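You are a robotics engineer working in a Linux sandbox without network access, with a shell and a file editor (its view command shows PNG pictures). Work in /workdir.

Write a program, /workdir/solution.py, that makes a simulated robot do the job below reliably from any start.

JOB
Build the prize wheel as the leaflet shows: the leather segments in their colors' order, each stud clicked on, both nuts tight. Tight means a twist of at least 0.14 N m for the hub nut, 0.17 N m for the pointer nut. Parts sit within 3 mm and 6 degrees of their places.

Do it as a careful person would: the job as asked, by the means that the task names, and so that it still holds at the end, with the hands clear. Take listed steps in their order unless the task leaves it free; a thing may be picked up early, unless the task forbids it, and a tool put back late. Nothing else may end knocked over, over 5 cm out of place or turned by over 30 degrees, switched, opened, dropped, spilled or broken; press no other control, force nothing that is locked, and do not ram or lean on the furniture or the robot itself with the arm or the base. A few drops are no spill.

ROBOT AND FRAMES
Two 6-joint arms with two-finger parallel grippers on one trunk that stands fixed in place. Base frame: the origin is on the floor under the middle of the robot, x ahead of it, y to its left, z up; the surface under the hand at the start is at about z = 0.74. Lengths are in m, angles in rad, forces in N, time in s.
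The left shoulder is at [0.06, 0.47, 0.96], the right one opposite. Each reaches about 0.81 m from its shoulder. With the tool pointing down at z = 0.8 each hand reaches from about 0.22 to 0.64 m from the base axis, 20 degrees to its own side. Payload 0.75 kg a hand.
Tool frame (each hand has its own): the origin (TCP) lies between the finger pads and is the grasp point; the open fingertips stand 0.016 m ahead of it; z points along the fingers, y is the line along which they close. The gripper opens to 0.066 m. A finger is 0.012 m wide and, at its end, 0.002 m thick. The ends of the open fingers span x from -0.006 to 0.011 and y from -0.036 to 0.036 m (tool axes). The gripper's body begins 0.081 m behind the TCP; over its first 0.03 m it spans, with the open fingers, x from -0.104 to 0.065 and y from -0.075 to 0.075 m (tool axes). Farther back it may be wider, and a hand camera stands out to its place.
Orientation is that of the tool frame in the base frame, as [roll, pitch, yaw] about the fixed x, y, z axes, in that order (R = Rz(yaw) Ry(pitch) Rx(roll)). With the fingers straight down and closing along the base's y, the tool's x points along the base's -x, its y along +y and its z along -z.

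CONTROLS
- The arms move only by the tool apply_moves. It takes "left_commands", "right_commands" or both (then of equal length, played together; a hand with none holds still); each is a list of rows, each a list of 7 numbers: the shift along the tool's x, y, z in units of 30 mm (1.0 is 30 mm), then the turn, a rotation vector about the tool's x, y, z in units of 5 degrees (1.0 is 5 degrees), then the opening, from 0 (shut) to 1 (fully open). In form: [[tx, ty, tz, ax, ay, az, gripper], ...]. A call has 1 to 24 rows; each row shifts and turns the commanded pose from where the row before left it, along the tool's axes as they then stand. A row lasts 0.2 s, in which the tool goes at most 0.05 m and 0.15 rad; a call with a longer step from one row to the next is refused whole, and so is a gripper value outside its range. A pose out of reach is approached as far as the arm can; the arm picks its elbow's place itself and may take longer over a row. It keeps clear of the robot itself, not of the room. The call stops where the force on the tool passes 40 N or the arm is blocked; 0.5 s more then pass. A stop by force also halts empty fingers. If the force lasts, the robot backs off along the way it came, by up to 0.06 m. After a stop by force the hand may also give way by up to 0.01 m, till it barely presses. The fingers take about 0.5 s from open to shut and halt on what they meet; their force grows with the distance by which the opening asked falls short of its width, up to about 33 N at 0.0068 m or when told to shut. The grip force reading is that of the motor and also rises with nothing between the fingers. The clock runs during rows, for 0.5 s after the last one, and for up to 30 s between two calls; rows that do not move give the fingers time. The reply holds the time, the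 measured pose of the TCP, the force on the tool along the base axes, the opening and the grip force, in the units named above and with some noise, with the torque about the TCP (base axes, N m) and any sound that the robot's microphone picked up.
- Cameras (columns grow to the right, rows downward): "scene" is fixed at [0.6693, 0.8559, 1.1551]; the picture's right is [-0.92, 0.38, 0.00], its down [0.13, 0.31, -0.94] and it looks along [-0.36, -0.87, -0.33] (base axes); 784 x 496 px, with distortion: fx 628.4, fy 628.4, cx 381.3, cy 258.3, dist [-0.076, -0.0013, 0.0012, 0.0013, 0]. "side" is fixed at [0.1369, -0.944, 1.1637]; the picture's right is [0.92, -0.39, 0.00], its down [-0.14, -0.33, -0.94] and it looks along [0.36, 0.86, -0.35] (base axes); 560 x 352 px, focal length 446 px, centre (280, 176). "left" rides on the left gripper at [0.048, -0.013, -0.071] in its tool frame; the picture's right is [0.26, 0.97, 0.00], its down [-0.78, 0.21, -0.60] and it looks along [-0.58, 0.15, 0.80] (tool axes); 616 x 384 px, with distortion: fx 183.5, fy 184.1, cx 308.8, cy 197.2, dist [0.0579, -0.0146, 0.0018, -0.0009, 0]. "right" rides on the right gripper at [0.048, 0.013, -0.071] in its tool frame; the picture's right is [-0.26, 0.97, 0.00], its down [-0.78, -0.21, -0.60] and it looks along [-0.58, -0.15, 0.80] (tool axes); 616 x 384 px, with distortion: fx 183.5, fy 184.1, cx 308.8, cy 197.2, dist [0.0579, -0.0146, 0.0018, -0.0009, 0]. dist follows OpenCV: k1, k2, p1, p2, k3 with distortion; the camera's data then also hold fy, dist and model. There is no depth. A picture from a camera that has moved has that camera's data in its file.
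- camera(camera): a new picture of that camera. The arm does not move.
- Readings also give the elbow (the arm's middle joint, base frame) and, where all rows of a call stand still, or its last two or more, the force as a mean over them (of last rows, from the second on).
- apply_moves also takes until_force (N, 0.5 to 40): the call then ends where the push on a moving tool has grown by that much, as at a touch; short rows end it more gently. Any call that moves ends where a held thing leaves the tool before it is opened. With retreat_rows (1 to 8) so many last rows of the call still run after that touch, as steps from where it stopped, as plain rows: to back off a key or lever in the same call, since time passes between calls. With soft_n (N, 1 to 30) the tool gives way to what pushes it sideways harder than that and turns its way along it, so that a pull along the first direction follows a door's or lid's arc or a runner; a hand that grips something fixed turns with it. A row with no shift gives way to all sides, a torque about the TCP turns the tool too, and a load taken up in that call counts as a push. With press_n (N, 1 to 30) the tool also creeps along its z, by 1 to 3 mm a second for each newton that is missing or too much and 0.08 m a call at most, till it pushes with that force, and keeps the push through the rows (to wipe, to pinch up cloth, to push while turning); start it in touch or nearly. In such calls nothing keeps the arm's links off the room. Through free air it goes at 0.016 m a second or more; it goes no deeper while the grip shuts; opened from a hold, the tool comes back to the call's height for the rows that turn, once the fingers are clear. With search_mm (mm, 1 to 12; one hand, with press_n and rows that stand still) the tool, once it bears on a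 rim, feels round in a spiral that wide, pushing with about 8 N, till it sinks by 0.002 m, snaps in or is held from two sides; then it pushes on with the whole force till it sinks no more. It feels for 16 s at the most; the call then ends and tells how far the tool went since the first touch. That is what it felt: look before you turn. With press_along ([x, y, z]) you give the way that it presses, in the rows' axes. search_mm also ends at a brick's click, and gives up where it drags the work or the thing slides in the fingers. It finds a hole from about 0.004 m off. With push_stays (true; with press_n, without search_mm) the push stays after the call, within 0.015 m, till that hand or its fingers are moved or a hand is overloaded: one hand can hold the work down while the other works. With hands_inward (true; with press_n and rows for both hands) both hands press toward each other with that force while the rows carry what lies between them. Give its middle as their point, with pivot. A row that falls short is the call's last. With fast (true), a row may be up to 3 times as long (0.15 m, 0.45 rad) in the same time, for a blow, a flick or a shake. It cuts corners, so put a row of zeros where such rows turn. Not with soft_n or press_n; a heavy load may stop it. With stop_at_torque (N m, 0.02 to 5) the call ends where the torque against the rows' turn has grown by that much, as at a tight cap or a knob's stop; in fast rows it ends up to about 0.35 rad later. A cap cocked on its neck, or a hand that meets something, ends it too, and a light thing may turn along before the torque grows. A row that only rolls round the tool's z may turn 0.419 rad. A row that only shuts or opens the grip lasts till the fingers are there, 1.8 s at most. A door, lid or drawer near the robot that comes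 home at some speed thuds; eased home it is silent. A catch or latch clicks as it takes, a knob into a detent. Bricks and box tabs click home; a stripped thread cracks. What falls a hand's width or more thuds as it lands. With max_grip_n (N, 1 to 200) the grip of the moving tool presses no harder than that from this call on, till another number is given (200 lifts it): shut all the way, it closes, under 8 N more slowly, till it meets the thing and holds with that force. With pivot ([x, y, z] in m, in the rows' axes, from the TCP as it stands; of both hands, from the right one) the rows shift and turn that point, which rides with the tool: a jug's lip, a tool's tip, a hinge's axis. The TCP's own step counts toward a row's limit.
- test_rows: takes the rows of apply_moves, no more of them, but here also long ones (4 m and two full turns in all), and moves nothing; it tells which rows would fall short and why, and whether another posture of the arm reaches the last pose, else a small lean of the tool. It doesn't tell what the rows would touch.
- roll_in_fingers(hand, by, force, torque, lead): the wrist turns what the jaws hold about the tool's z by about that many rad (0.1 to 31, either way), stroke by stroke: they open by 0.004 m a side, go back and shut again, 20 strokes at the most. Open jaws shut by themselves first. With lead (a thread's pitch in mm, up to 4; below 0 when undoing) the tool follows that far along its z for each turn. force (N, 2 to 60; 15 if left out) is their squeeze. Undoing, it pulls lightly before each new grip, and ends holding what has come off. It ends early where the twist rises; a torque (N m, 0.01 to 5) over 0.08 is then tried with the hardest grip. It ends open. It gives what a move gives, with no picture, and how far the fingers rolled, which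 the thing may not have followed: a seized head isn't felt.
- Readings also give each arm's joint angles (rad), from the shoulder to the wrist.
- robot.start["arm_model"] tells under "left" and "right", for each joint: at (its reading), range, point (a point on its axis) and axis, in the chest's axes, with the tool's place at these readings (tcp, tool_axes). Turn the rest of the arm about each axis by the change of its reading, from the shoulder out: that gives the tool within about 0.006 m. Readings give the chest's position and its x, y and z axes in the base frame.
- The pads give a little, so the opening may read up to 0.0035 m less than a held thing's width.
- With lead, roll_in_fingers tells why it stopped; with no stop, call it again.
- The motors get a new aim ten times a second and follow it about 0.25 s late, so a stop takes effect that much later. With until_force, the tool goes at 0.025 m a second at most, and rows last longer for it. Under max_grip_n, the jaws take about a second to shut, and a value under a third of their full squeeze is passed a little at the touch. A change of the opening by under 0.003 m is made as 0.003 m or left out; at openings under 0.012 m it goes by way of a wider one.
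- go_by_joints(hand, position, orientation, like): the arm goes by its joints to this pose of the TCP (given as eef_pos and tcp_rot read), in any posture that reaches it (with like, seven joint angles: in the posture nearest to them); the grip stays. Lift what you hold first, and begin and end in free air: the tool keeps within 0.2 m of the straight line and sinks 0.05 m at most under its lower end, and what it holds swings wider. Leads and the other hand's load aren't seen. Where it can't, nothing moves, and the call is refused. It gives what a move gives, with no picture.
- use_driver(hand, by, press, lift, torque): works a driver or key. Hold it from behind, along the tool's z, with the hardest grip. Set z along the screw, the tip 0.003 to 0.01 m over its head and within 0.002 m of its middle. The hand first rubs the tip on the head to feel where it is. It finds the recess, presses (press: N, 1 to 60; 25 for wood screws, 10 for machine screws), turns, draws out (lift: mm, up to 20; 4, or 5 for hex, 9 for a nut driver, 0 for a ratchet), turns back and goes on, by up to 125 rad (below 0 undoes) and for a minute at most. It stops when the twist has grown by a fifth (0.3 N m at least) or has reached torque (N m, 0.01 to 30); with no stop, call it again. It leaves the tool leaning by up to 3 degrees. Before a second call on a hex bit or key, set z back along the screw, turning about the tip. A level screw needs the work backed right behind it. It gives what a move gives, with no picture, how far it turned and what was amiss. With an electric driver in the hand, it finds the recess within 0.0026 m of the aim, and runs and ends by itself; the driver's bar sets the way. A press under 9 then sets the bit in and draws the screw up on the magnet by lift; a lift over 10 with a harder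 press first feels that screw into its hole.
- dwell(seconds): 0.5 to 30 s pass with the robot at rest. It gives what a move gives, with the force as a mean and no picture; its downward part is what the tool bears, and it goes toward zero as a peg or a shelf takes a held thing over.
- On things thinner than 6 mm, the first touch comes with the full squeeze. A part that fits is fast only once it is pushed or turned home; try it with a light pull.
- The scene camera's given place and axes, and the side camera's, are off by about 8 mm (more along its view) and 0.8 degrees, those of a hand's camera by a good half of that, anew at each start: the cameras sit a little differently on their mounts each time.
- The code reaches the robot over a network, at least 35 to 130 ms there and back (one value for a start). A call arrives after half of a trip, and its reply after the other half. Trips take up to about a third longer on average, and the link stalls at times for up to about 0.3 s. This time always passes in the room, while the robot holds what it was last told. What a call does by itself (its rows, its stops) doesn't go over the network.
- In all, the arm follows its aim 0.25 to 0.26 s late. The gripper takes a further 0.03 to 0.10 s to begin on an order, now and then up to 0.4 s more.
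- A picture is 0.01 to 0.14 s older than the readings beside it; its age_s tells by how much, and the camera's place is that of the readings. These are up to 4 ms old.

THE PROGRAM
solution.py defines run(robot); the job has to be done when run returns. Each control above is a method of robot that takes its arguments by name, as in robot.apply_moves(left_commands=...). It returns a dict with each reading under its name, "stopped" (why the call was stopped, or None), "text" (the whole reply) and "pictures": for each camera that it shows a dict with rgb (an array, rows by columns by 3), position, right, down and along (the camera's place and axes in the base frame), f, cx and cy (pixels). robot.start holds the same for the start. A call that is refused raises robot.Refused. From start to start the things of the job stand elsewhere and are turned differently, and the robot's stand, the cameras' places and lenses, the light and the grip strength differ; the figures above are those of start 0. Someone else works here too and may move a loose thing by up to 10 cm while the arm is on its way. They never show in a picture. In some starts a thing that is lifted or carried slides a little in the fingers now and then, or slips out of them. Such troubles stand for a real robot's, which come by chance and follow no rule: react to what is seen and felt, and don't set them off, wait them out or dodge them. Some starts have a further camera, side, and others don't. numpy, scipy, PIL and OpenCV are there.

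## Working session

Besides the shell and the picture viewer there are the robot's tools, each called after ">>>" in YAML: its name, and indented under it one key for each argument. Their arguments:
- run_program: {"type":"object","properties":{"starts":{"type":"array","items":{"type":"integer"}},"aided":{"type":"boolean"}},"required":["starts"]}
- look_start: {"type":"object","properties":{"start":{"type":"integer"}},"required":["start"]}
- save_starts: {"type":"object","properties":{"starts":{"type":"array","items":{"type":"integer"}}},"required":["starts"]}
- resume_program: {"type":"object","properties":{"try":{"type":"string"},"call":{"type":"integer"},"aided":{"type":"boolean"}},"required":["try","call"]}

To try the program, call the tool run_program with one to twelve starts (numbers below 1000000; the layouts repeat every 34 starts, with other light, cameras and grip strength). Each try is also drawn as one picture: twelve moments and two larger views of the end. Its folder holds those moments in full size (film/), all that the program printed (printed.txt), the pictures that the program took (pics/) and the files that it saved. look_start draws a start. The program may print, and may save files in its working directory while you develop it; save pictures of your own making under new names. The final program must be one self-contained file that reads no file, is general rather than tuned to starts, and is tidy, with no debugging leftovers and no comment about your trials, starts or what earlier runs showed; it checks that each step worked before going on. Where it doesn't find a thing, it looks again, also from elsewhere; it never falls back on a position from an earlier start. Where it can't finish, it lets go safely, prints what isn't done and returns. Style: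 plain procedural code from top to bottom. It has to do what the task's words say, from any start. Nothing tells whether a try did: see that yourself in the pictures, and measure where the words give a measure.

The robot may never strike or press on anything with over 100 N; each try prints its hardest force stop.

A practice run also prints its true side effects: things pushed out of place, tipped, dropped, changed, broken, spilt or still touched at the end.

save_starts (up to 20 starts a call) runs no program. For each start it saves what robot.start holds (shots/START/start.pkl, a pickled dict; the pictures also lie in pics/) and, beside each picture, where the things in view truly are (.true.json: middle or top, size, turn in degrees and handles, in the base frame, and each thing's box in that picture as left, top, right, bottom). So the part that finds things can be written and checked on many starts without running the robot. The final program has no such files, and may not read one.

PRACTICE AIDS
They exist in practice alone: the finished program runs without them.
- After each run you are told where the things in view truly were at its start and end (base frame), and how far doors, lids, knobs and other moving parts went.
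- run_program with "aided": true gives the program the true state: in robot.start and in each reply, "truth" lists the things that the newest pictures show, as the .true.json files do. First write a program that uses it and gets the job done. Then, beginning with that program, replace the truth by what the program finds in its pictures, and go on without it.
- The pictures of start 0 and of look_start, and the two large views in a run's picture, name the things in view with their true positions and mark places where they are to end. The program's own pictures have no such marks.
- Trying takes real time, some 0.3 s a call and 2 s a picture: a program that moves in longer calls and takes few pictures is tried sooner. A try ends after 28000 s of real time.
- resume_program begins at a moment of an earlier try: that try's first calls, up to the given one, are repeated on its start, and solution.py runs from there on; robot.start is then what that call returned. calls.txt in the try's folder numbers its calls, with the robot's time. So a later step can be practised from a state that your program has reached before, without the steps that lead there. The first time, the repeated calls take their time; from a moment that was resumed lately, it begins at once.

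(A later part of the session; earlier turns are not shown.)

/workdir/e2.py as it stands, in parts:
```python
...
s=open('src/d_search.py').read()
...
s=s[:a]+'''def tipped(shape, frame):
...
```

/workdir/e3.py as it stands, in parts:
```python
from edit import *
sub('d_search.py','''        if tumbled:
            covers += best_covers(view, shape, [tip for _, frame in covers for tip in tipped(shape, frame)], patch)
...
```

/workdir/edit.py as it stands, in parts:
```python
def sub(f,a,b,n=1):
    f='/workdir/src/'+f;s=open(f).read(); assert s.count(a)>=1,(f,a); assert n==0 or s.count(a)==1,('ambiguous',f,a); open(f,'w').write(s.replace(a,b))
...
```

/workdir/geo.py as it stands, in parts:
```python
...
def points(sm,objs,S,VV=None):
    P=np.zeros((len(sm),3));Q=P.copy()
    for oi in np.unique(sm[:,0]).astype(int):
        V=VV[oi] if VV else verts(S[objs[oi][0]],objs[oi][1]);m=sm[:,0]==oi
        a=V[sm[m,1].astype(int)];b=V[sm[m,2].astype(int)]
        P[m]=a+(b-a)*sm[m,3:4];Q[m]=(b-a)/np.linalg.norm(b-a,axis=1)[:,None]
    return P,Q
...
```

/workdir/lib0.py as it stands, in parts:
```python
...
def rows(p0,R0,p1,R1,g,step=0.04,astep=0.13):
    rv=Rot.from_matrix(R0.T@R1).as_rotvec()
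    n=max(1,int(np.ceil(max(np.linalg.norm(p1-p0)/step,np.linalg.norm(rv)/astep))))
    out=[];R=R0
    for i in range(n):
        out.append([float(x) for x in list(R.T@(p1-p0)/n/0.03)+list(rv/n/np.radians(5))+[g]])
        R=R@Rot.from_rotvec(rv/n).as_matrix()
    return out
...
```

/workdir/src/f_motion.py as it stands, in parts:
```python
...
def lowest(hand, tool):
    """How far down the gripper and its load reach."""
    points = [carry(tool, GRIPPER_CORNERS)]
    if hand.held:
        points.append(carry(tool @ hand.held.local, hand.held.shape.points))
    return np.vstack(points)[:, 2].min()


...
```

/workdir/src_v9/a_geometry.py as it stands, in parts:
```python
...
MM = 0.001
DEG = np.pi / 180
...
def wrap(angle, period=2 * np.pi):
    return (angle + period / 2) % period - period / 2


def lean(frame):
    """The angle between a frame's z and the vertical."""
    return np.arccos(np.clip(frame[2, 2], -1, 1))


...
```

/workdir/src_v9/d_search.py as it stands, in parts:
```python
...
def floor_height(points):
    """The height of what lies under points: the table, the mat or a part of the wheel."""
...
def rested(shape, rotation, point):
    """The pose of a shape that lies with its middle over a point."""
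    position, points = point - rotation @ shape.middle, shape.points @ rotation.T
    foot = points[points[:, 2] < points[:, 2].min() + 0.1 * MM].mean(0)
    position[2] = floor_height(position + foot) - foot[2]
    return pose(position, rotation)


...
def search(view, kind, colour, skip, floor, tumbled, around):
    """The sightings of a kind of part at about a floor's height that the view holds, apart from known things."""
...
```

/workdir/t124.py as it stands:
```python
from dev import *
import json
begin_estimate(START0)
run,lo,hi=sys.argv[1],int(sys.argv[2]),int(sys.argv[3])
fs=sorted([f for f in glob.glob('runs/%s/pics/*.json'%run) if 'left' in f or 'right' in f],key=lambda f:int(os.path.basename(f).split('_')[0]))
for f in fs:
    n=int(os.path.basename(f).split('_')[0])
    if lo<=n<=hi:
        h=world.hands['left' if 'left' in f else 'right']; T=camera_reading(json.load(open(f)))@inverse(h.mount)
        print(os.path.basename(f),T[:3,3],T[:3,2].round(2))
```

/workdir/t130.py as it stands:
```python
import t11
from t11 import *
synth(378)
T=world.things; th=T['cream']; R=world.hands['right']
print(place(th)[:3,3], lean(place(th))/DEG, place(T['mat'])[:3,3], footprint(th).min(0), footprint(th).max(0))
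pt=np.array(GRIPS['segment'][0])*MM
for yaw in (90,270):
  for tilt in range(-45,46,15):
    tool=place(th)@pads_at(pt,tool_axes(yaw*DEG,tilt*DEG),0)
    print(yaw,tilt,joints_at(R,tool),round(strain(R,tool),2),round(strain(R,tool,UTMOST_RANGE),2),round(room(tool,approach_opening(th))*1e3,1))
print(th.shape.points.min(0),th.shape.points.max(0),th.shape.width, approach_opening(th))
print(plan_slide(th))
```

```bash
cd /workdir; cat exp.py; cat src/e_survey.py | sed -n 1,139p; python3 - <<'E'
import cv2,numpy as np
ims=[cv2.imread(f'runs/040_start378/pics/{n}_right.png') for n in (155,157,159,162)]
cv2.imwrite('m1.png',np.vstack([np.hstack(ims[:2]),np.hstack(ims[2:])]))
E
```

```text
def experiment(robot):
    begin_estimate(robot.start); begin_motion(robot)
    h=world.hands['right']
    for j1,j2,j4 in ((1.12,0.8,0.5),(1.16,0.8,0.5),(1.18,0.8,0.5),(1.2,0.8,0.5),(1.215,0.8,0.5),(1.24,0.8,0.5),(1.18,0.6,0.7),(1.18,0.45,0.7),(1.1,0.3,0.9),(1.1,0.9,0.15),(1.1,0.9,0.05)):
        goal=np.array([0.7,j1,j2,0,j4,0.]);start=h.joints;frame=chain(1,start)[0];rows=[]
        for share in np.arange(1,25)/24:
            before,frame=frame,chain(1,start+share*(goal-start))[0]
            rows.append([*(gap(before,frame)/np.repeat([0.03,5*DEG],3)).tolist(),1.0])
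        r=robot.test_rows(right_commands=rows)
        print(j1,j2,j4,(h.shoulder@frame)[:3,3],'%.3f'%norm(frame[:2,3]),r['text'][:200])


CELL = 4 * MM
SEGMENTS = ('blue', 'cream', 'red', 'green', 'black', 'yellow')
STUDS = tuple(f'stud {number}' for number in range(1, 7))
PARTS = {'plinth': ('plinth', 'slate'), 'disc': ('disc', 'brown'), **{name: ('segment', name) for name in SEGMENTS},
         'cover': ('cover', 'silver'), 'bush': ('bush', 'silver'), 'arrow': ('arrow', 'orange'),
         'post': ('post', 'brown'), 'hub nut': ('hub nut', 'black'), 'pointer nut': ('pointer nut', None),
         **{name: ('stud', None) for name in STUDS}}


def find_camera_mount(views):
    """Learns how a camera sits on its gripper from the fingers in its pictures."""
    view = Record(**vars(views[0]))
    view.rgb = np.percentile([other.rgb for other in views], 75, axis=0).astype(np.float32)
    camera, sides = view.hand.camera, finger_frames(np.eye(4), view.opening)
    blades = solid([carry(side, BLADE * MM) / MM for side in sides])
    blades.sharp[:] = False
    root, tool = solid([KNUCKLE * [1.1, 1, 1], FINGER_ROOT]), inverse(camera.local)
    rows, fits = relative_sway(view.hand.wobble, camera), []
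    for shift in itertools.product((-6, 0, 6), (-6, 0, 6), range(-24, 25, 6)):
        fit = Record(frame=pose(np.array(shift) * MM) @ tool)
        for reaches in ((12, 9, 6, 4), (4, 3, 2, 1.5)):
            fit = fit and fit_shape(view, blades, fit.frame, tool, rows @ world.covariance @ rows.T,
                                    [(root, fit.frame @ side) for side in sides], reaches)
        fits.append(fit)
    fit = max((fit for fit in fits if fit and fit.count > 200), key=lambda fit: fit.score)
    log('mount', '%.2f' % fit.score, fit.count, mmdeg(gap(view.hand.mount, inverse(fit.frame))))
    if fit.score > 0.7:
        correct(0.5 * fit.rows @ rows, 0.5 * (fit.misses - fit.rows @ gap(fit.frame, tool)))


def find_mat(views):
    """Enters the mat where its outline holds the most of its own colour and the least of the table's."""
    corner, votes = np.array([0, -0.8]), np.zeros((250, 400), np.float32)
    for view in views:
        enter(view)
        ground = spot(view, pixel_grid(view), MAT)[0]
        near = view.inside & in_work_area(ground) & (norm(ground - place(view.hand.camera)[:3, 3]) < 0.45)
        for colour, vote in ((0, 1), (1, -1)):
            shown = cv2.erode((colour_map(view) == colour).astype(np.uint8), disk(3)) > 0
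            cells = ((ground[shown & near, :2] - corner) / CELL).astype(int)
            votes[cells[:, 0], cells[:, 1]] += vote
    choices = []
    for yaw in range(-15, 16):
        turn = cv2.getRotationMatrix2D((200, 125), yaw, 1)
        square_on = cv2.warpAffine(votes.clip(-1, 1), turn, (400, 250), flags=cv2.WARP_INVERSE_MAP)
        _, merit, _, centre = cv2.minMaxLoc(cv2.blur(square_on, (MAT_SIZE[::-1] / CELL).astype(int) | 1))
        position = ((turn @ [*centre, 1])[::-1] + 0.5) * CELL + corner
        choices.append((merit, pose([*position, TABLE], spin(yaw * DEG * Z))))
    merit, frame = max(choices, key=lambda choice: choice[0])
    if merit < 0.2:
        raise Trouble('the mat is not to be seen')
    mat = put_thing('mat', 'mat', frame, np.diag(np.square([6 * MM, 6 * MM, 0.1 * MM, 1e-4, 1e-4, 0.012])))
    for view in views:
        enter(view)
        track(view, mat)


def find_leaflet(views):
    """Enters the leaflet, behind the mat, where its rim shows as paper and the table round it does not."""
    rim = [(4, y, 7) for y in range(-200, 201, 20)]
    rim += [(0.577 * z, y, z) for z in range(10, 100, 10) for y in (-203, 203)]
    table = [(-8, y, 0) for y in range(-200, 201, 20)] + [(x, y, 0) for x in range(0, 27, 3) for y in (-222, 222)]
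    frames = place(world.things['mat']) @ [pose([x * MM, y * MM, 0], spin(yaw * DEG * Z)) for x in range(165, 300, 6)
                                           for y in range(-120, 121, 8) for yaw in range(-16, 17, 2)]
    points = np.einsum('fij,pj->fpi', frames[:, :3, :3], np.array(rim + table) * MM) + frames[:, None, :3, 3]
    votes, weights = np.zeros((2, *points.shape[:2]))
    for view in views:
        enter(view)
        paper = np.isin(colour_map(view), [list(COLOURS).index(name) for name in ('silver', 'cream', 'black')])
        seen = carry(inverse(place(view.hand.camera)), points)
        pixels = project(view, seen).astype(np.float32)
        shown = cv2.remap(open_pixels(view, blockers(view), 5), pixels, None, cv2.INTER_NEAREST)
        weight = shown * (seen[..., 2] > 0.02) / norm(seen) ** 2
        weights += weight
        votes += weight * cv2.remap(2 * np.float32(paper) - 1, pixels, None, cv2.INTER_LINEAR)
    merits = votes / (weights + 1) @ np.repeat([1, -1], len(rim))
    put_thing('leaflet', 'leaflet', frames[merits.argmax()], np.zeros((6, 6)))
    log('leaflet', merits.max() / len(rim) / 2, (inverse(place(world.things['mat'])) @ frames[merits.argmax()])[:2, 3])


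def find_part(name, views, floor=MAT, tumbled=False, around=None):
    """Searches views for a part and enters it where it shows best. Tells whether it was found."""
    kind, colour = PARTS[name]
    skip = [world.things.get(name)] + [thing for thing in wheel() if floor > MAT and PARTS[thing.name][1] != colour]
    found = []
    for view in views:
        enter(view)
        found += search(view, kind, colour, skip, floor, tumbled, around)
    near = 0.012 if 'mat' in world.things else 0.05
    groups = [sorted((fit for fit in found if norm(fit.point - first.point) < near), key=lambda fit: -fit.merit)
              for first in found]
    for hand in world.hands.values():
        recall(hand)
    group = max(groups, key=lambda fits: fits[0].merit + 0.1 * (fits[1].merit if fits[1:] else 0), default=None)
    if group is None or group[0].merit < 1.15:
        return False
    thing = put_thing(name, kind, group[0].rest, resting_doubt(SHAPES[kind], group[0].rest))
    for fit in group:
        if fit.merit > max(1.15, group[0].merit - 0.3):
            enter(fit.view)
            absorb(fit.view, thing, fit)
            recall(fit.view.hand)
    return True


def match_part(name, views, point):
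    """Enters a small part as close views show it near a point. Tells whether it is there."""
    kind = PARTS[name][0]
    frame, merit = match_stance(views, SHAPES[kind], point, [world.things.get(name)])
    log('match', name, '%.2f lean %.0f' % (merit, lean(frame) / DEG), ((carry(frame, SHAPES[kind].middle) - point) * 1e3).round(1))
    if merit > 0.42:
        thing = put_thing(name, kind, frame, resting_doubt(SHAPES[kind], frame, 2 * MM, 0.15))
        for view in views:
            enter(view)
            track(view, thing)
    recall(views[0].hand)
    return merit > 0.42


def study(views):
    """Works out the arms' errors, the mat and all parts from a round of pictures."""
    for hand in world.hands.values():
        own = [view for view in views if view.hand is hand]
        find_camera_mount(own)
        learn_cast(own)
    large = [name for name, (kind, _) in PARTS.items() if kind not in CIRCLES]
    for name in large:
        find_part(name, views)
    find_mat(views)
    find_leaflet(views)
    for name in large:
        if find_part(name, views):
            world.things[name].sure = True
    for kind in CIRCLES:
        for name, point in zip([name for name in PARTS if PARTS[name][0] == kind], round_spots(views, kind, [])):
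            frame = rested(SHAPES[kind], np.eye(3), point)
            put_thing(name, kind, frame, resting_doubt(SHAPES[kind], frame, 3 * MM))
```

View /workdir/m1.png

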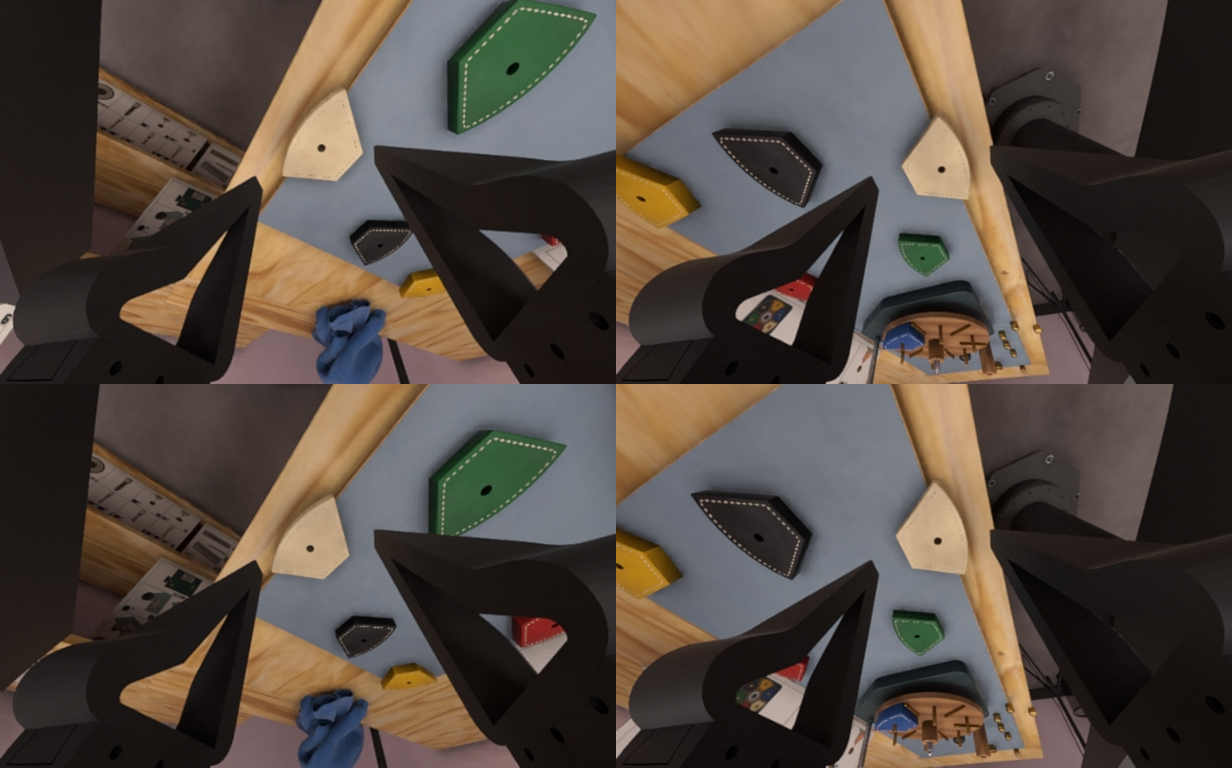

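```bash
cd /workdir; grep -n "def rested" -A6 src_v9/d_search.py; python3 - <<'E'
from edit import sub
sub('d_search.py','''    foot = points[points[:, 2] < points[:, 2].min() + 0.1 * MM].mean(0)
    position[2] = floor_height(position + foot) - foot[2]
''','''    lowest = points[points[:, 2].argmin()]
    aslant = abs(wrap(lean(rotation), 90 * DEG)) > 5 * DEG
    position[2] = floor_height(position + lowest if aslant else point) - lowest[2]
''')
E
grep -n "def lean" -A3 src/a_geometry.py; grep -n "def wrap" -A3 src/a_geometry.py; grep -n "rested(" src/*.py | cut -c1-170; python3 t130.py
```

```text
151:def rested(shape, rotation, point):
152-    """The pose of a shape that lies with its middle over a point."""
153-    position, points = point - rotation @ shape.middle, shape.points @ rotation.T
154-    foot = points[points[:, 2] < points[:, 2].min() + 0.1 * MM].mean(0)
155-    position[2] = floor_height(position + foot) - foot[2]
156-    return pose(position, rotation)
157-
92:def lean(frame):
93-    """The angle between a frame's z and the vertical."""
94-    return np.arccos(np.clip(frame[2, 2], -1, 1))
95-
88:def wrap(angle, period=2 * np.pi):
89-    return (angle + period / 2) % period - period / 2
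90-
91-
src/d_search.py:151:def rested(shape, rotation, point):
src/d_search.py:192:        frame = rested(shape, rotation, point)
src/d_tiny.py:58:    frames = [raised(rested(shape, rotation, point), floor - floor_height(point))
src/e_survey.py:138:            frame = rested(SHAPES[kind], np.eye(3), point)
src/g_plan.py:178:    return [option(rested(thing.shape, spin(yaw * Z), point), cost) for point, cost in places for yaw in yaws]
src/h_handling.py:152:    thing.local = rested(thing.shape, thing.local[:3, :3], middle(thing))
src/h_handling.py:285:        upright = rested(thing.shape, same_turn(np.eye(4), place(thing))[:3, :3], middle(thing))
[ 0.323 -0.357  0.752] 0.0 [ 0.48 -0.06  0.74] [ 0.298 -0.4    0.752] [ 0.354 -0.314  0.766]
90 -45 [-0.145  0.483  2.409  1.214  0.846  0.333] 0.75 0.75 4.8
90 -30 [0.018 0.347 2.433 1.044 0.616 0.659] 0.59 0.59 4.7
90 -15 [0.205 0.277 2.411 0.596 0.466 1.256] 0.34 0.34 4.8
90 0 [0.391 0.283 2.348 0.    0.511 1.979] 0.39 0.39 4.9
90 15 [ 0.551  0.349  2.25  -0.339  0.715  2.416] 0.64 0.64 4.8
90 30 [ 0.677  0.465  2.13  -0.488  0.96   2.632] 0.81 0.81 4.7
90 45 [ 0.768  0.612  1.997 -0.564  1.208  2.748] 0.91 0.91 4.8
270 -45 [ 0.778  0.634  1.979 -0.558  1.207 -0.388] 0.17 0.17 -4.8
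270 -30 [ 0.691  0.483  2.114 -0.482  0.962 -0.501] 0.14 0.14 4.7
270 -15 [ 0.569  0.362  2.236 -0.334  0.719 -0.713] 0.11 0.11 4.8
270 0 [ 0.413  0.289  2.337  0.     0.516 -1.141] 0.13 0.13 4.9
270 15 [ 0.229  0.272  2.405  0.589  0.469 -1.853] 0.52 0.52 4.8
270 30 [ 0.04   0.332  2.433  1.042  0.616 -2.453] 1.14 1.14 4.7
270 45 [-0.126  0.461  2.415  1.216  0.847 -2.785] inf inf 4.8
[-0.031 -0.043  0.   ] [0.025 0.043 0.014] 0.056 0.066
None
```

```bash
cd /workdir; python3 t124.py 040_start393 330 1180 | awk '{print $1,$2,$3,$4,$5}' | sed 's/.json//; s/\[//; s/\]//' | tr '\n' ';' | cut -c1-9000; ls runs/040_start393; ls runs/040_start393/film
```

```text
332_right  0.396 -0.021 0.837;338_right  0.395 -0.021 0.811;342_right  0.393 -0.023 0.851;344_right  0.376 -0.036 0.859;351_right  0.394 -0.105 0.86;353_right  0.589 -0.437 0.829;355_right  0.589 -0.43 0.787;366_right  0.59 -0.433 0.801;369_right  0.397 -0.015 0.864;371_right  0.398 -0.019 0.837;379_right  0.399 -0.016 0.841;386_right  0.397 -0.017 0.813;391_right  0.399 -0.016 0.859;395_left 0.372 0.103 0.815 [-0.;397_left 0.337 0.112 0.815 [-0.01;400_left 0.342 0.08 0.792 [-0.01;404_left 0.352 0.098 0.83 ;406_left 0.354 0.097 0.789 [;417_left 0.353 0.096 0.801 [;419_left  0.395 -0.022 0.865;421_left  0.394 -0.022 0.84;431_left  0.394 -0.023 0.829;435_left  0.396 -0.023 0.871;437_left 0.362 0.158 0.794 [;440_left 0.339 0.157 0.813 [-0.;442_left 0.342 0.128 0.815 [-0.01;444_left 0.355 0.142 0.829 [;447_left 0.352 0.143 0.788 [;455_left 0.354 0.142 0.799 [;457_left 0.45 0.01 0.867 [;459_left 0.452 0.01 0.84 ;467_left 0.453 0.009 0.827 [;471_left 0.456 0.01 0.871 [;474_left 0.326 0.098 0.802 [-0.01;477_left 0.298 0.111 0.802 [-0.01;480_left 0.296 0.078 0.78 ;482_left 0.31 0.094 0.819 [;484_left 0.304 0.094 0.78 ;493_left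 0.31 0.094 0.79 ;495_left  0.388 -0.083 0.865;499_left  0.391 -0.083 0.84;507_left  0.389 -0.084 0.841;519_left  0.39 -0.085 0.843;527_left  0.392 -0.083 0.839;538_left  0.392 -0.087 0.841;552_left  0.392 -0.085 0.842;560_left  0.391 -0.087 0.842;571_left  0.392 -0.086 0.83;574_left  0.387 -0.078 0.839;593_left  0.386 -0.074 0.828;598_left  0.388 -0.077 0.839;606_left  0.391 -0.081 0.845;616_left  0.389 -0.079 0.83;619_left  0.391 -0.085 0.846;623_left  0.39 -0.084 0.846;634_left  0.389 -0.081 0.832;638_left  0.391 -0.084 0.879;641_right  0.382 -0.085 0.865;643_right  0.381 -0.107 0.863;645_right  0.405 -0.108 0.863;650_left 0.349 0.329 0.792 [-0.02;653_left 0.317 0.329 0.792 [-0.02;656_left 0.334 0.3 0.792 [-0.01;659_right  0.376 -0.032 0.854;665_right  0.376 -0.085 0.863;668_right  0.449 -0.131 0.858;674_right  0.497 -0.111 0.861;677_left 0.335 0.316 0.83 ;679_left 0.339 0.316 0.788 [;686_left 0.337 0.317 0.8 ;688_left 0.43 0.007 0.866 [;690_left 0.426 0.006 0.838 [;698_left 0.428 0.005 0.842 [;714_left 0.428 0.005 0.84 ;732_left 0.426 0.005 0.829 [;736_left 0.428 0.004 0.872 [;738_left 0.34 0.152 0.794 [-0.01;741_left 0.309 0.16 0.795 [-0.01;745_left 0.311 0.129 0.792 [-0.01;748_left 0.324 0.143 0.829 [;750_left 0.321 0.144 0.789 [;758_left 0.322 0.141 0.802 [;760_left  0.49 -0.004 0.866;762_left  0.491 -0.003 0.839;766_left  0.49 -0.003 0.829;770_left  0.492 -0.001 0.87;772_left 0.344 0.386 0.782 [-0.01;775_left 0.313 0.374 0.778 [-0.02;779_left 0.331 0.351 0.781 [-0.01;781_left 0.334 0.363 0.817 [-0.03;783_left 0.334 0.371 0.777 [-0.03;794_left 0.341 0.386 0.783 [-0.02;797_left 0.313 0.375 0.78 ;800_left 0.333 0.349 0.78 ;804_right  0.375 -0.022 0.851;810_right  0.386 -0.1 0.863;812_right  0.382 -0.017 0.858;818_right  0.385 -0.098 0.861;821_left 0.333 0.363 0.818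 [-0.2;823_left 0.337 0.369 0.777 [-0.18;833_left 0.334 0.367 0.79 ;835_left 0.43 0.007 0.866 [;837_left 0.426 0.006 0.839 [;848_left 0.424 0.006 0.839 [;859_left 0.425 0.003 0.842 [;867_left 0.422 0.005 0.84 ;878_left 0.422 0.005 0.841 [;897_left 0.423 0.004 0.839 [;902_left 0.423 0.003 0.842 [;912_left 0.423 0.004 0.841 [;918_left 0.422 0.006 0.841 [;936_left 0.422 0.003 0.84 ;941_left 0.423 0.002 0.843 [;945_left 0.42 0.004 0.839 [;964_left 0.423 0.002 0.84 ;972_left 0.42 0.005 0.841 [;980_left 0.419 0.006 0.839 [;991_left 0.42 0.003 0.841 [;1005_left 0.35 0.081 0.794 [;1011_left 0.353 0.085 0.812 [;1017_left 0.373 0.091 0.792 [-0.01;1020_left 0.343 0.103 0.797 [-0.01;1023_left 0.34 0.07 0.792 [;1025_left 0.351 0.088 0.828 [;1027_left 0.356 0.087 0.791 [;1036_left 0.353 0.086 0.801 [;1039_left 0.373 0.162 0.791 [;1045_left 0.373 0.164 0.805 [;1047_left 0.398 0.174 0.815 [-0.01;1050_left 0.366 0.178 0.792 [-0.01;1053_left 0.364 0.156 0.794 [;1056_left 0.382 0.165 0.828 [;1059_left 0.381 0.166 0.788 [;1063_left 0.381 0.164 0.801 [;1065_left 0.42 0.003 0.868 [;1068_left 0.42 0.001 0.838 [;1072_left 0.421 0. 0.83 ;1076_left  0.422 -0.001 0.875;1079_right  0.454 -0.055 0.873;1081_right  0.452 -0.053 0.838;1090_right  0.391 -0.217 0.919;1092_right  0.476 -0.2 0.869;1105_right  0.441 -0.258 0.87;1118_right  0.442 -0.14 0.868;1132_right  0.426 -0.135 0.866;1134_right  0.424 -0.156 0.866;1136_right  0.448 -0.164 0.865;1139_right  0.434 -0.126 0.849;1141_right  0.426 -0.158 0.849;1143_right  0.457 -0.154 0.85;1146_right  0.435 -0.127 0.938;1148_right  0.426 -0.158 0.934;1150_right  0.458 -0.155 0.937;1153_right  0.589 -0.084 0.858;1155_right  0.589 -0.106 0.817;1157_right  0.609 -0.117 0.858;1161_right  0.254 -0.072 0.817;1163_right  0.257 -0.106 0.819;1165_right  0.286 -0.089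 0.818;1169_right  0.421 -0.182 0.887;1171_right  0.409 -0.212 0.888;1173_right  0.443 -0.212 0.889;1176_right  0.385 -0.171 0.857;1178_right  0.376 -0.204 0.856;1180_right  0.411 -0.2 0.835;
calls.txt
film
film.png
pics
printed.txt
solution.py
00_0s.png
01_56s.png
02_173s.png
03_279s.png
04_438s.png
05_679s.png
06_1038s.png
07_1289s.png
08_1592s.png
09_1970s.png
10_2698s.png
11_3009s.png
```

```bash
cd /workdir; python3 - <<'E'
import cv2,numpy as np,glob
def im(n):
    f=glob.glob(f'runs/040_start393/pics/{n}_*.png')[0]
    a=cv2.imread(f)[70:290,190:430]
    a=cv2.resize(a,None,fx=1.6,fy=1.6,interpolation=cv2.INTER_CUBIC)
    a=(255*(a/255)**0.75).astype(np.uint8)
    cv2.putText(a,str(n),(5,20),0,0.7,(0,255,0),2);return a
ns=[484,493,499,560,571,574,593,598,616,634,638,641,643,645,659,665]
cv2.imwrite('m2.png',np.vstack([np.hstack([im(n) for n in ns[i:i+4]]) for i in range(0,16,4)]))
E
```

```text
(no output)
```

View /workdir/m2.png

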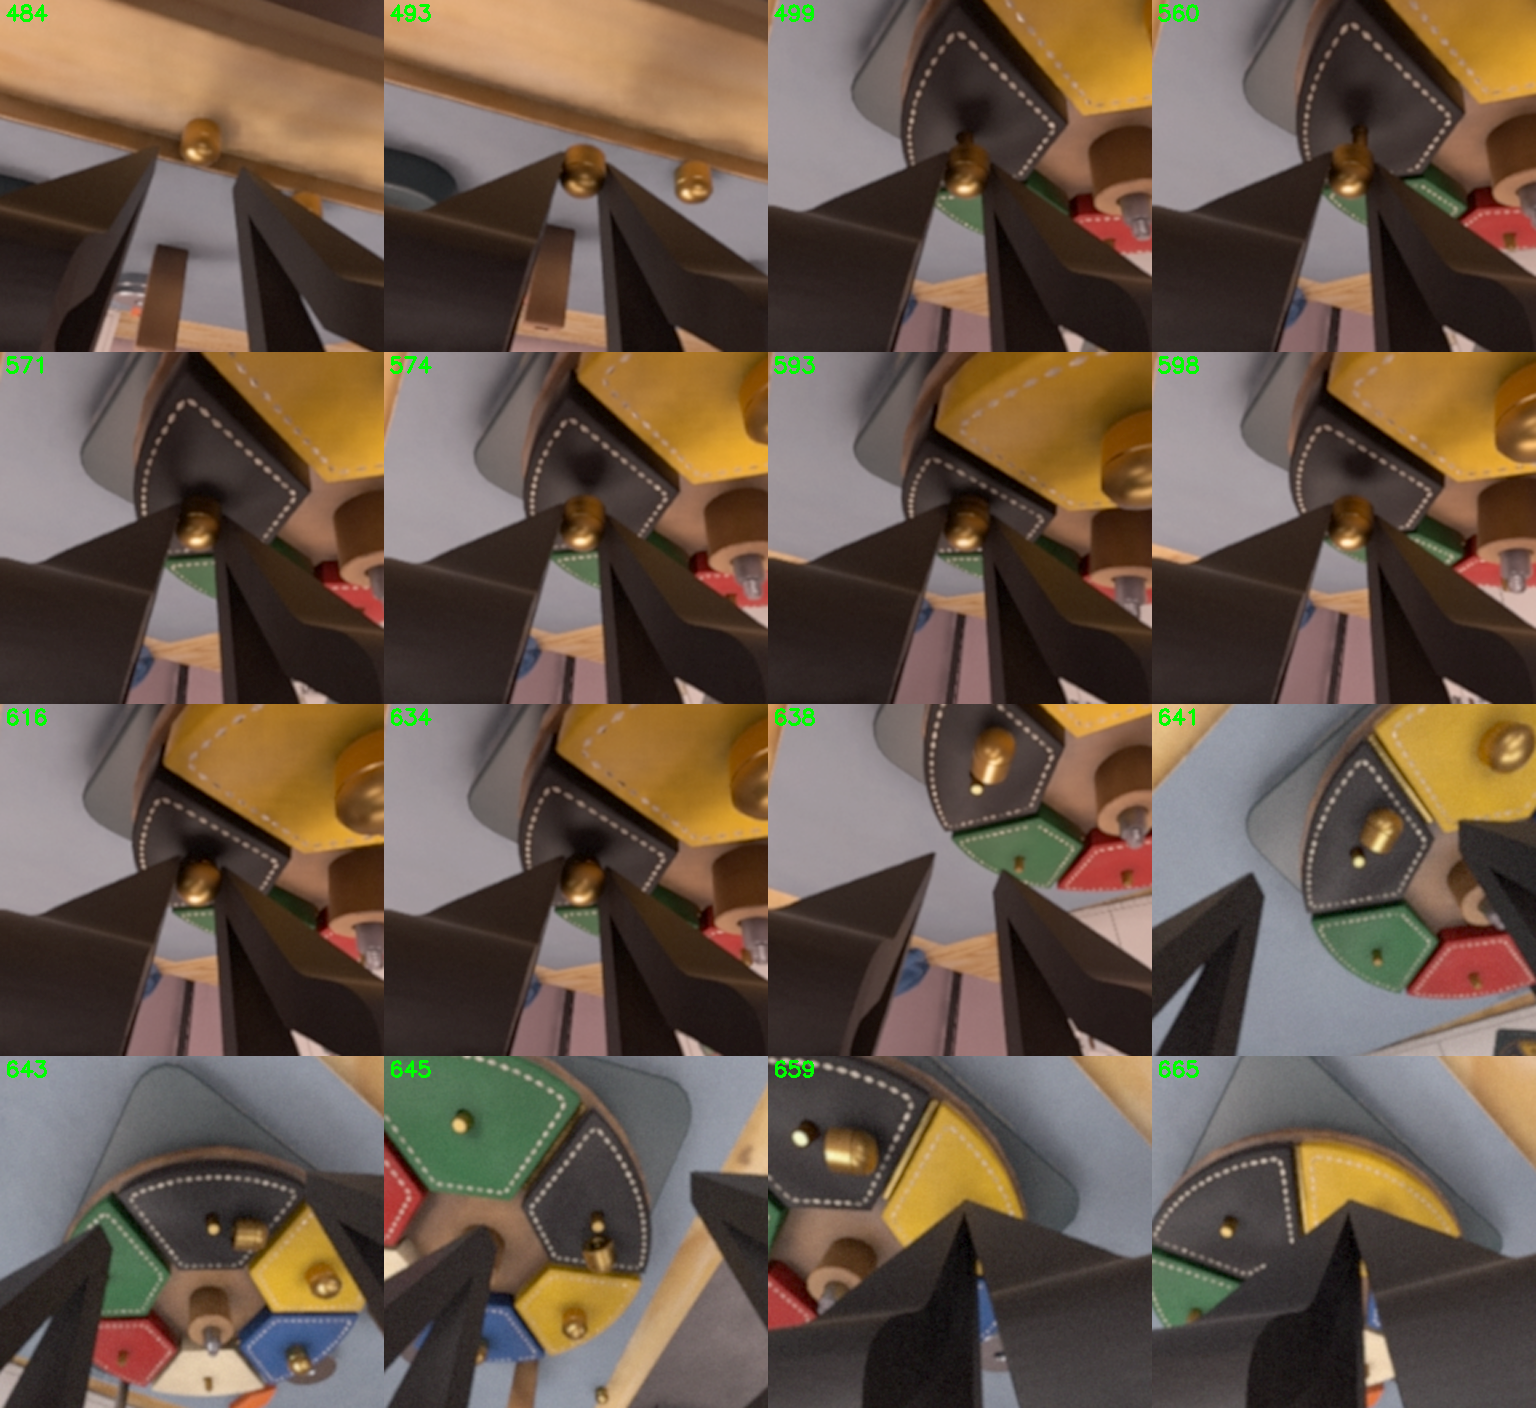

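```bash
cd /workdir; python3 - <<'E'
import cv2,numpy as np,glob
def im(n):
    f=glob.glob(f'runs/040_start393/pics/{n}_*.png')[0]
    a=cv2.imread(f)[130:215,272:357]
    a=cv2.resize(a,None,fx=3.6,fy=3.6,interpolation=cv2.INTER_CUBIC)
    a=(255*(a/255)**0.75).astype(np.uint8)
    cv2.putText(a,str(n),(5,20),0,0.7,(0,255,0),2);return a
ns=[417,421,455,459,474,477,480,484,493,495,499,507,519,560,686,690,794,833,837,1068]
cv2.imwrite('m3.png',np.vstack([np.hstack([im(n) for n in ns[i:i+5]]) for i in range(0,20,5)]))
import re,collections
C=collections.Counter();rows=[]
for f in sorted(glob.glob('runs/03[3-8]*/log.txt')):
    L=open(f).read().split('\n')
    for i,l in enumerate(L):
        if ' LEFT ' in l:
            j=i-1
            while ' look ' not in L[j]: j-=1
            last=L[j].split()[-1];s=re.search(r'([-+?])(\d+)$',last)
            name=l.split('LEFT ')[1].split(' [')[0]
            C[name.split()[0],s[1]]+=1
            if s[1]!='+' or name.startswith('stud') and int(s[2])<75: rows.append((f[5:18],l[:12],name,last,l.split(name)[1][:90]))
print(C)
for r in rows: print(*r)
E
grep -n "^def track" -A32 src/c_edges.py
```

```text
Counter({('stud', '+'): 284, ('bush', '+'): 47, ('disc', '+'): 47, ('blue', '+'): 47, ('cream', '+'): 47, ('red', '+'): 47, ('green', '+'): 47, ('black', '+'): 47, ('yellow', '+'): 47, ('cover', '+'): 44, ('post', '+'): 44, ('arrow', '+'): 43, ('pointer', '+'): 5, ('pointer', '-'): 1, ('stud', '-'): 1, ('hub', '+'): 1})
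035_start224/ [674 1106] L stud 4 stud4+74  [-0.9  1.9  0.2 -0.2  0.2 -0. ] T:[1. 1. 0.] y-88 t0 z[0.811, 0.826]
035_start225/ [715 1132] L stud 1 stud1+49  [ 0.2  0.1 -0.3  0.1 -0.1  0. ] T:far
035_start225/ [1418 2371]  stud 3 stud3+51  [-0.8 -0.3  0.5  0.  -0.1 -0. ] T:far
035_start229/ [905 1403] L stud 5 stud5+71  [ 0.9 -0.3  0.7 -0.3  0.3  0. ] T:[-5. -6. -0.] y-144 t0 z[0.811, 0.826]
035_start232/ [605 972] LE stud 1 stud1+47  [-0.3  0.4 -1.  -0.1 -0.1 -0. ] T:far
035_start232/ [873 1438] L stud 5 stud5+70  [ 0.6  0.1  0.6 -0.3  0.2  0. ] T:[-3.  1.  1.] y-103 t0 z[0.811, 0.826]
035_start233/ [609 993] LE stud 3 stud3+69  [-0.   1.  -2.4 -0.2  0.   0. ] T:far
035_start233/ [875 1446] L stud 6 stud6+74  [-0.5  0.1  1.  -0.2  0.  -0. ] T:[ 3. 10.  0.] y67 t0 z[0.811, 0.826]
035_start234/ [517 774] LE stud 1 stud1+63  [ 0.2  0.5 -1.4 -0.1  0.1  0. ] T:far
035_start237/ [392 610] LE stud 1 stud1+58  [-0.4  0.2 -1.7 -0.  -0.1  0. ] T:far
036_start296/ [515 816] LE stud 2 stud2+58  [ 0.6  0.  -0.6  0.   0.3  0. ] T:far
036_start302/ [658 1091] L stud 2 stud2+58  [-0.1 -0.3 -0.2 -0.1  0.1 -0. ] T:far
036_start302/ [1052 1819]  stud 6 stud6+71  [-0.9  0.  -2.1  0.  -0.2  0. ] T:[ 3. -3.  3.] y23 t0 z[0.811, 0.826]
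036_start305/ [596 997] LE stud 3 stud3+70  [ 0.3  0.1 -0.3 -0.1 -0.1  0. ] T:[-1.  1.  2.] y175 t0 z[0.811, 0.826]
036_start305/ [982 1673] L stud 6 stud6+53  [-0.2 -0.6 -0.2  0.1 -0.2  0. ] T:[-0.  1.  2.] y-58 t0 z[0.811, 0.826]
037_start273/ [435 673] LE stud 1 stud1+67  [ 0.4  0.2  1.1 -0.   0.2 -0. ] T:[-8.  4.  1.] y-59 t0 z[0.811, 0.826]
037_start286/ [796 1378] L stud 3 stud3+61  [-0.5  0.2 -2.  -0.  -0.1  0. ] T:[4. 8. 3.] y86 t0 z[0.811, 0.826]
037_start287/ [1140 1671]  stud 1 stud1+72  [ 0.   1.4 -2.6 -0.2  0.   0. ] T:far
037_start290/ [1363 2453]  pointer nut poin-8  [0. 0. 0. 0. 0. 0.] T:far
037_start292/ [752 1255] L stud 6 stud6+71  [ 0.  -0.4  0.5 -0.1  0.1  0. ] T:[ 2. -1. -0.] y176 t0 z[0.811, 0.826]
038_start288/ [1344 2193]  stud 5 stud5+60  [-1.3  0.1 -2.3 -0.  -0.3 -0. ] T:[-3. -0.  4.] y-124 t0 z[0.811, 0.826]
038_start325/ [483 792] LE stud 3 stud3+59  [ 0.1 -0.7 -1.1  0.2  0.   0. ] T:[-0. -1.  2.] y-31 t0 z[0.811, 0.826]
038_start328/ [495 799] LE stud 1 stud1+63  [ 0.2  0.5 -0.3 -0.5  0.   0. ] T:[-5. -1.  1.] y138 t0 z[0.811, 0.826]
038_start331/ [888 1513] L stud 5 stud5+58  [-1.   0.5 -2.2 -0.1 -0.2 -0. ] T:[-3. -4.  3.] y-138 t0 z[0.811, 0.826]
038_start331/ [956 1671] L stud 6 stud6+52  [-0.7  1.  -1.4 -0.2 -0.1  0. ] T:[-3. -6.  3.] y-110 t0 z[0.811, 0.826]
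038_start332/ [533 919] LE stud 3 stud3+72  [-0.1  0.1 -1.1 -0.1 -0.   0. ] T:[-2. -1.  2.] y127 t0 z[0.811, 0.826]
038_start334/ [691 1165] L stud 5 stud5-45  [0. 0. 0. 0. 0. 0.] T:[-3. -0.  1.] y-110 t0 z[0.811, 0.826]
038_start335/ [453 766] LE stud 2 stud2+69  [-0.1  0.  -0.5 -0.1  0.1 -0. ] T:far
038_start337/ [660 1062] L stud 4 stud4+57  [-0.9  0.5 -2.4 -0.1 -0.2 -0. ] T:[-4.  2.  4.] y58 t0 z[0.811, 0.826]
146:def track(view, thing, least_score=0.0):
147-    """Fits a known thing where it is expected. Tells whether the view bears it out, or None if it can't tell."""
148-    riders = [other for other in world.things.values() if other.parent is thing and thing.kind == 'disc']
149-    shape = thing.shape
150-    if riders:
151-        shape = solid([hull.points / MM for hull in shape.hulls]
152-                      + [carry(rider.local, rider.shape.points) / MM for rider in riders])
153-    expected = inverse(place(view.hand.camera)) @ place(thing)
154-    rows = relative_sway(thing, view.hand.camera)
155-    doubt = rows @ world.covariance @ rows.T
156-    others = blockers(view, [thing] + riders)
157-    points, spans, shown = visible_edges(view, shape, expected, others)
158-    if len(points) < 15 or shown < 0.3 and len(points) < 80:
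159-        return None
160-    sizes, axes = np.linalg.eigh(doubt)
161-    root = axes * np.sqrt(sizes.clip(0))
162-    effects = edge_rows(view, expected, points, spans)[2] @ root
163-    ways = np.linalg.svd(effects, full_matrices=False)[2]
164-    moves = np.percentile(abs(effects @ ways.T), 90, axis=0)
165-    reaches = [reach for reach in (9, 6, 4) if reach < 2.5 * norm(moves)] + [3, 2, 1.5]
166-    starts = [nudge(expected, root @ way * side * pixels / move) for pixels in (7, 14, 21, 28) for side in (1, -1)
167-              for way, move in zip(ways[:3], moves) if pixels < 2.2 * move]
168-    best = None
169-    for start in [expected] + starts[:12]:
170-        fit = fit_shape(view, shape, start, expected, doubt, others, reaches)
171-        if fit and (best is None or fit.score > best.score):
172-            best = fit
173-        if best and best.score > 0.85:
174-            break
175-    thing.score = best.score if best else 0.0
176-    least_score = max(least_score, 0.45 if riders or thing.kind == 'stud' else 0.55)
177-    return bool(thing.score > least_score and absorb(view, thing, best))
```

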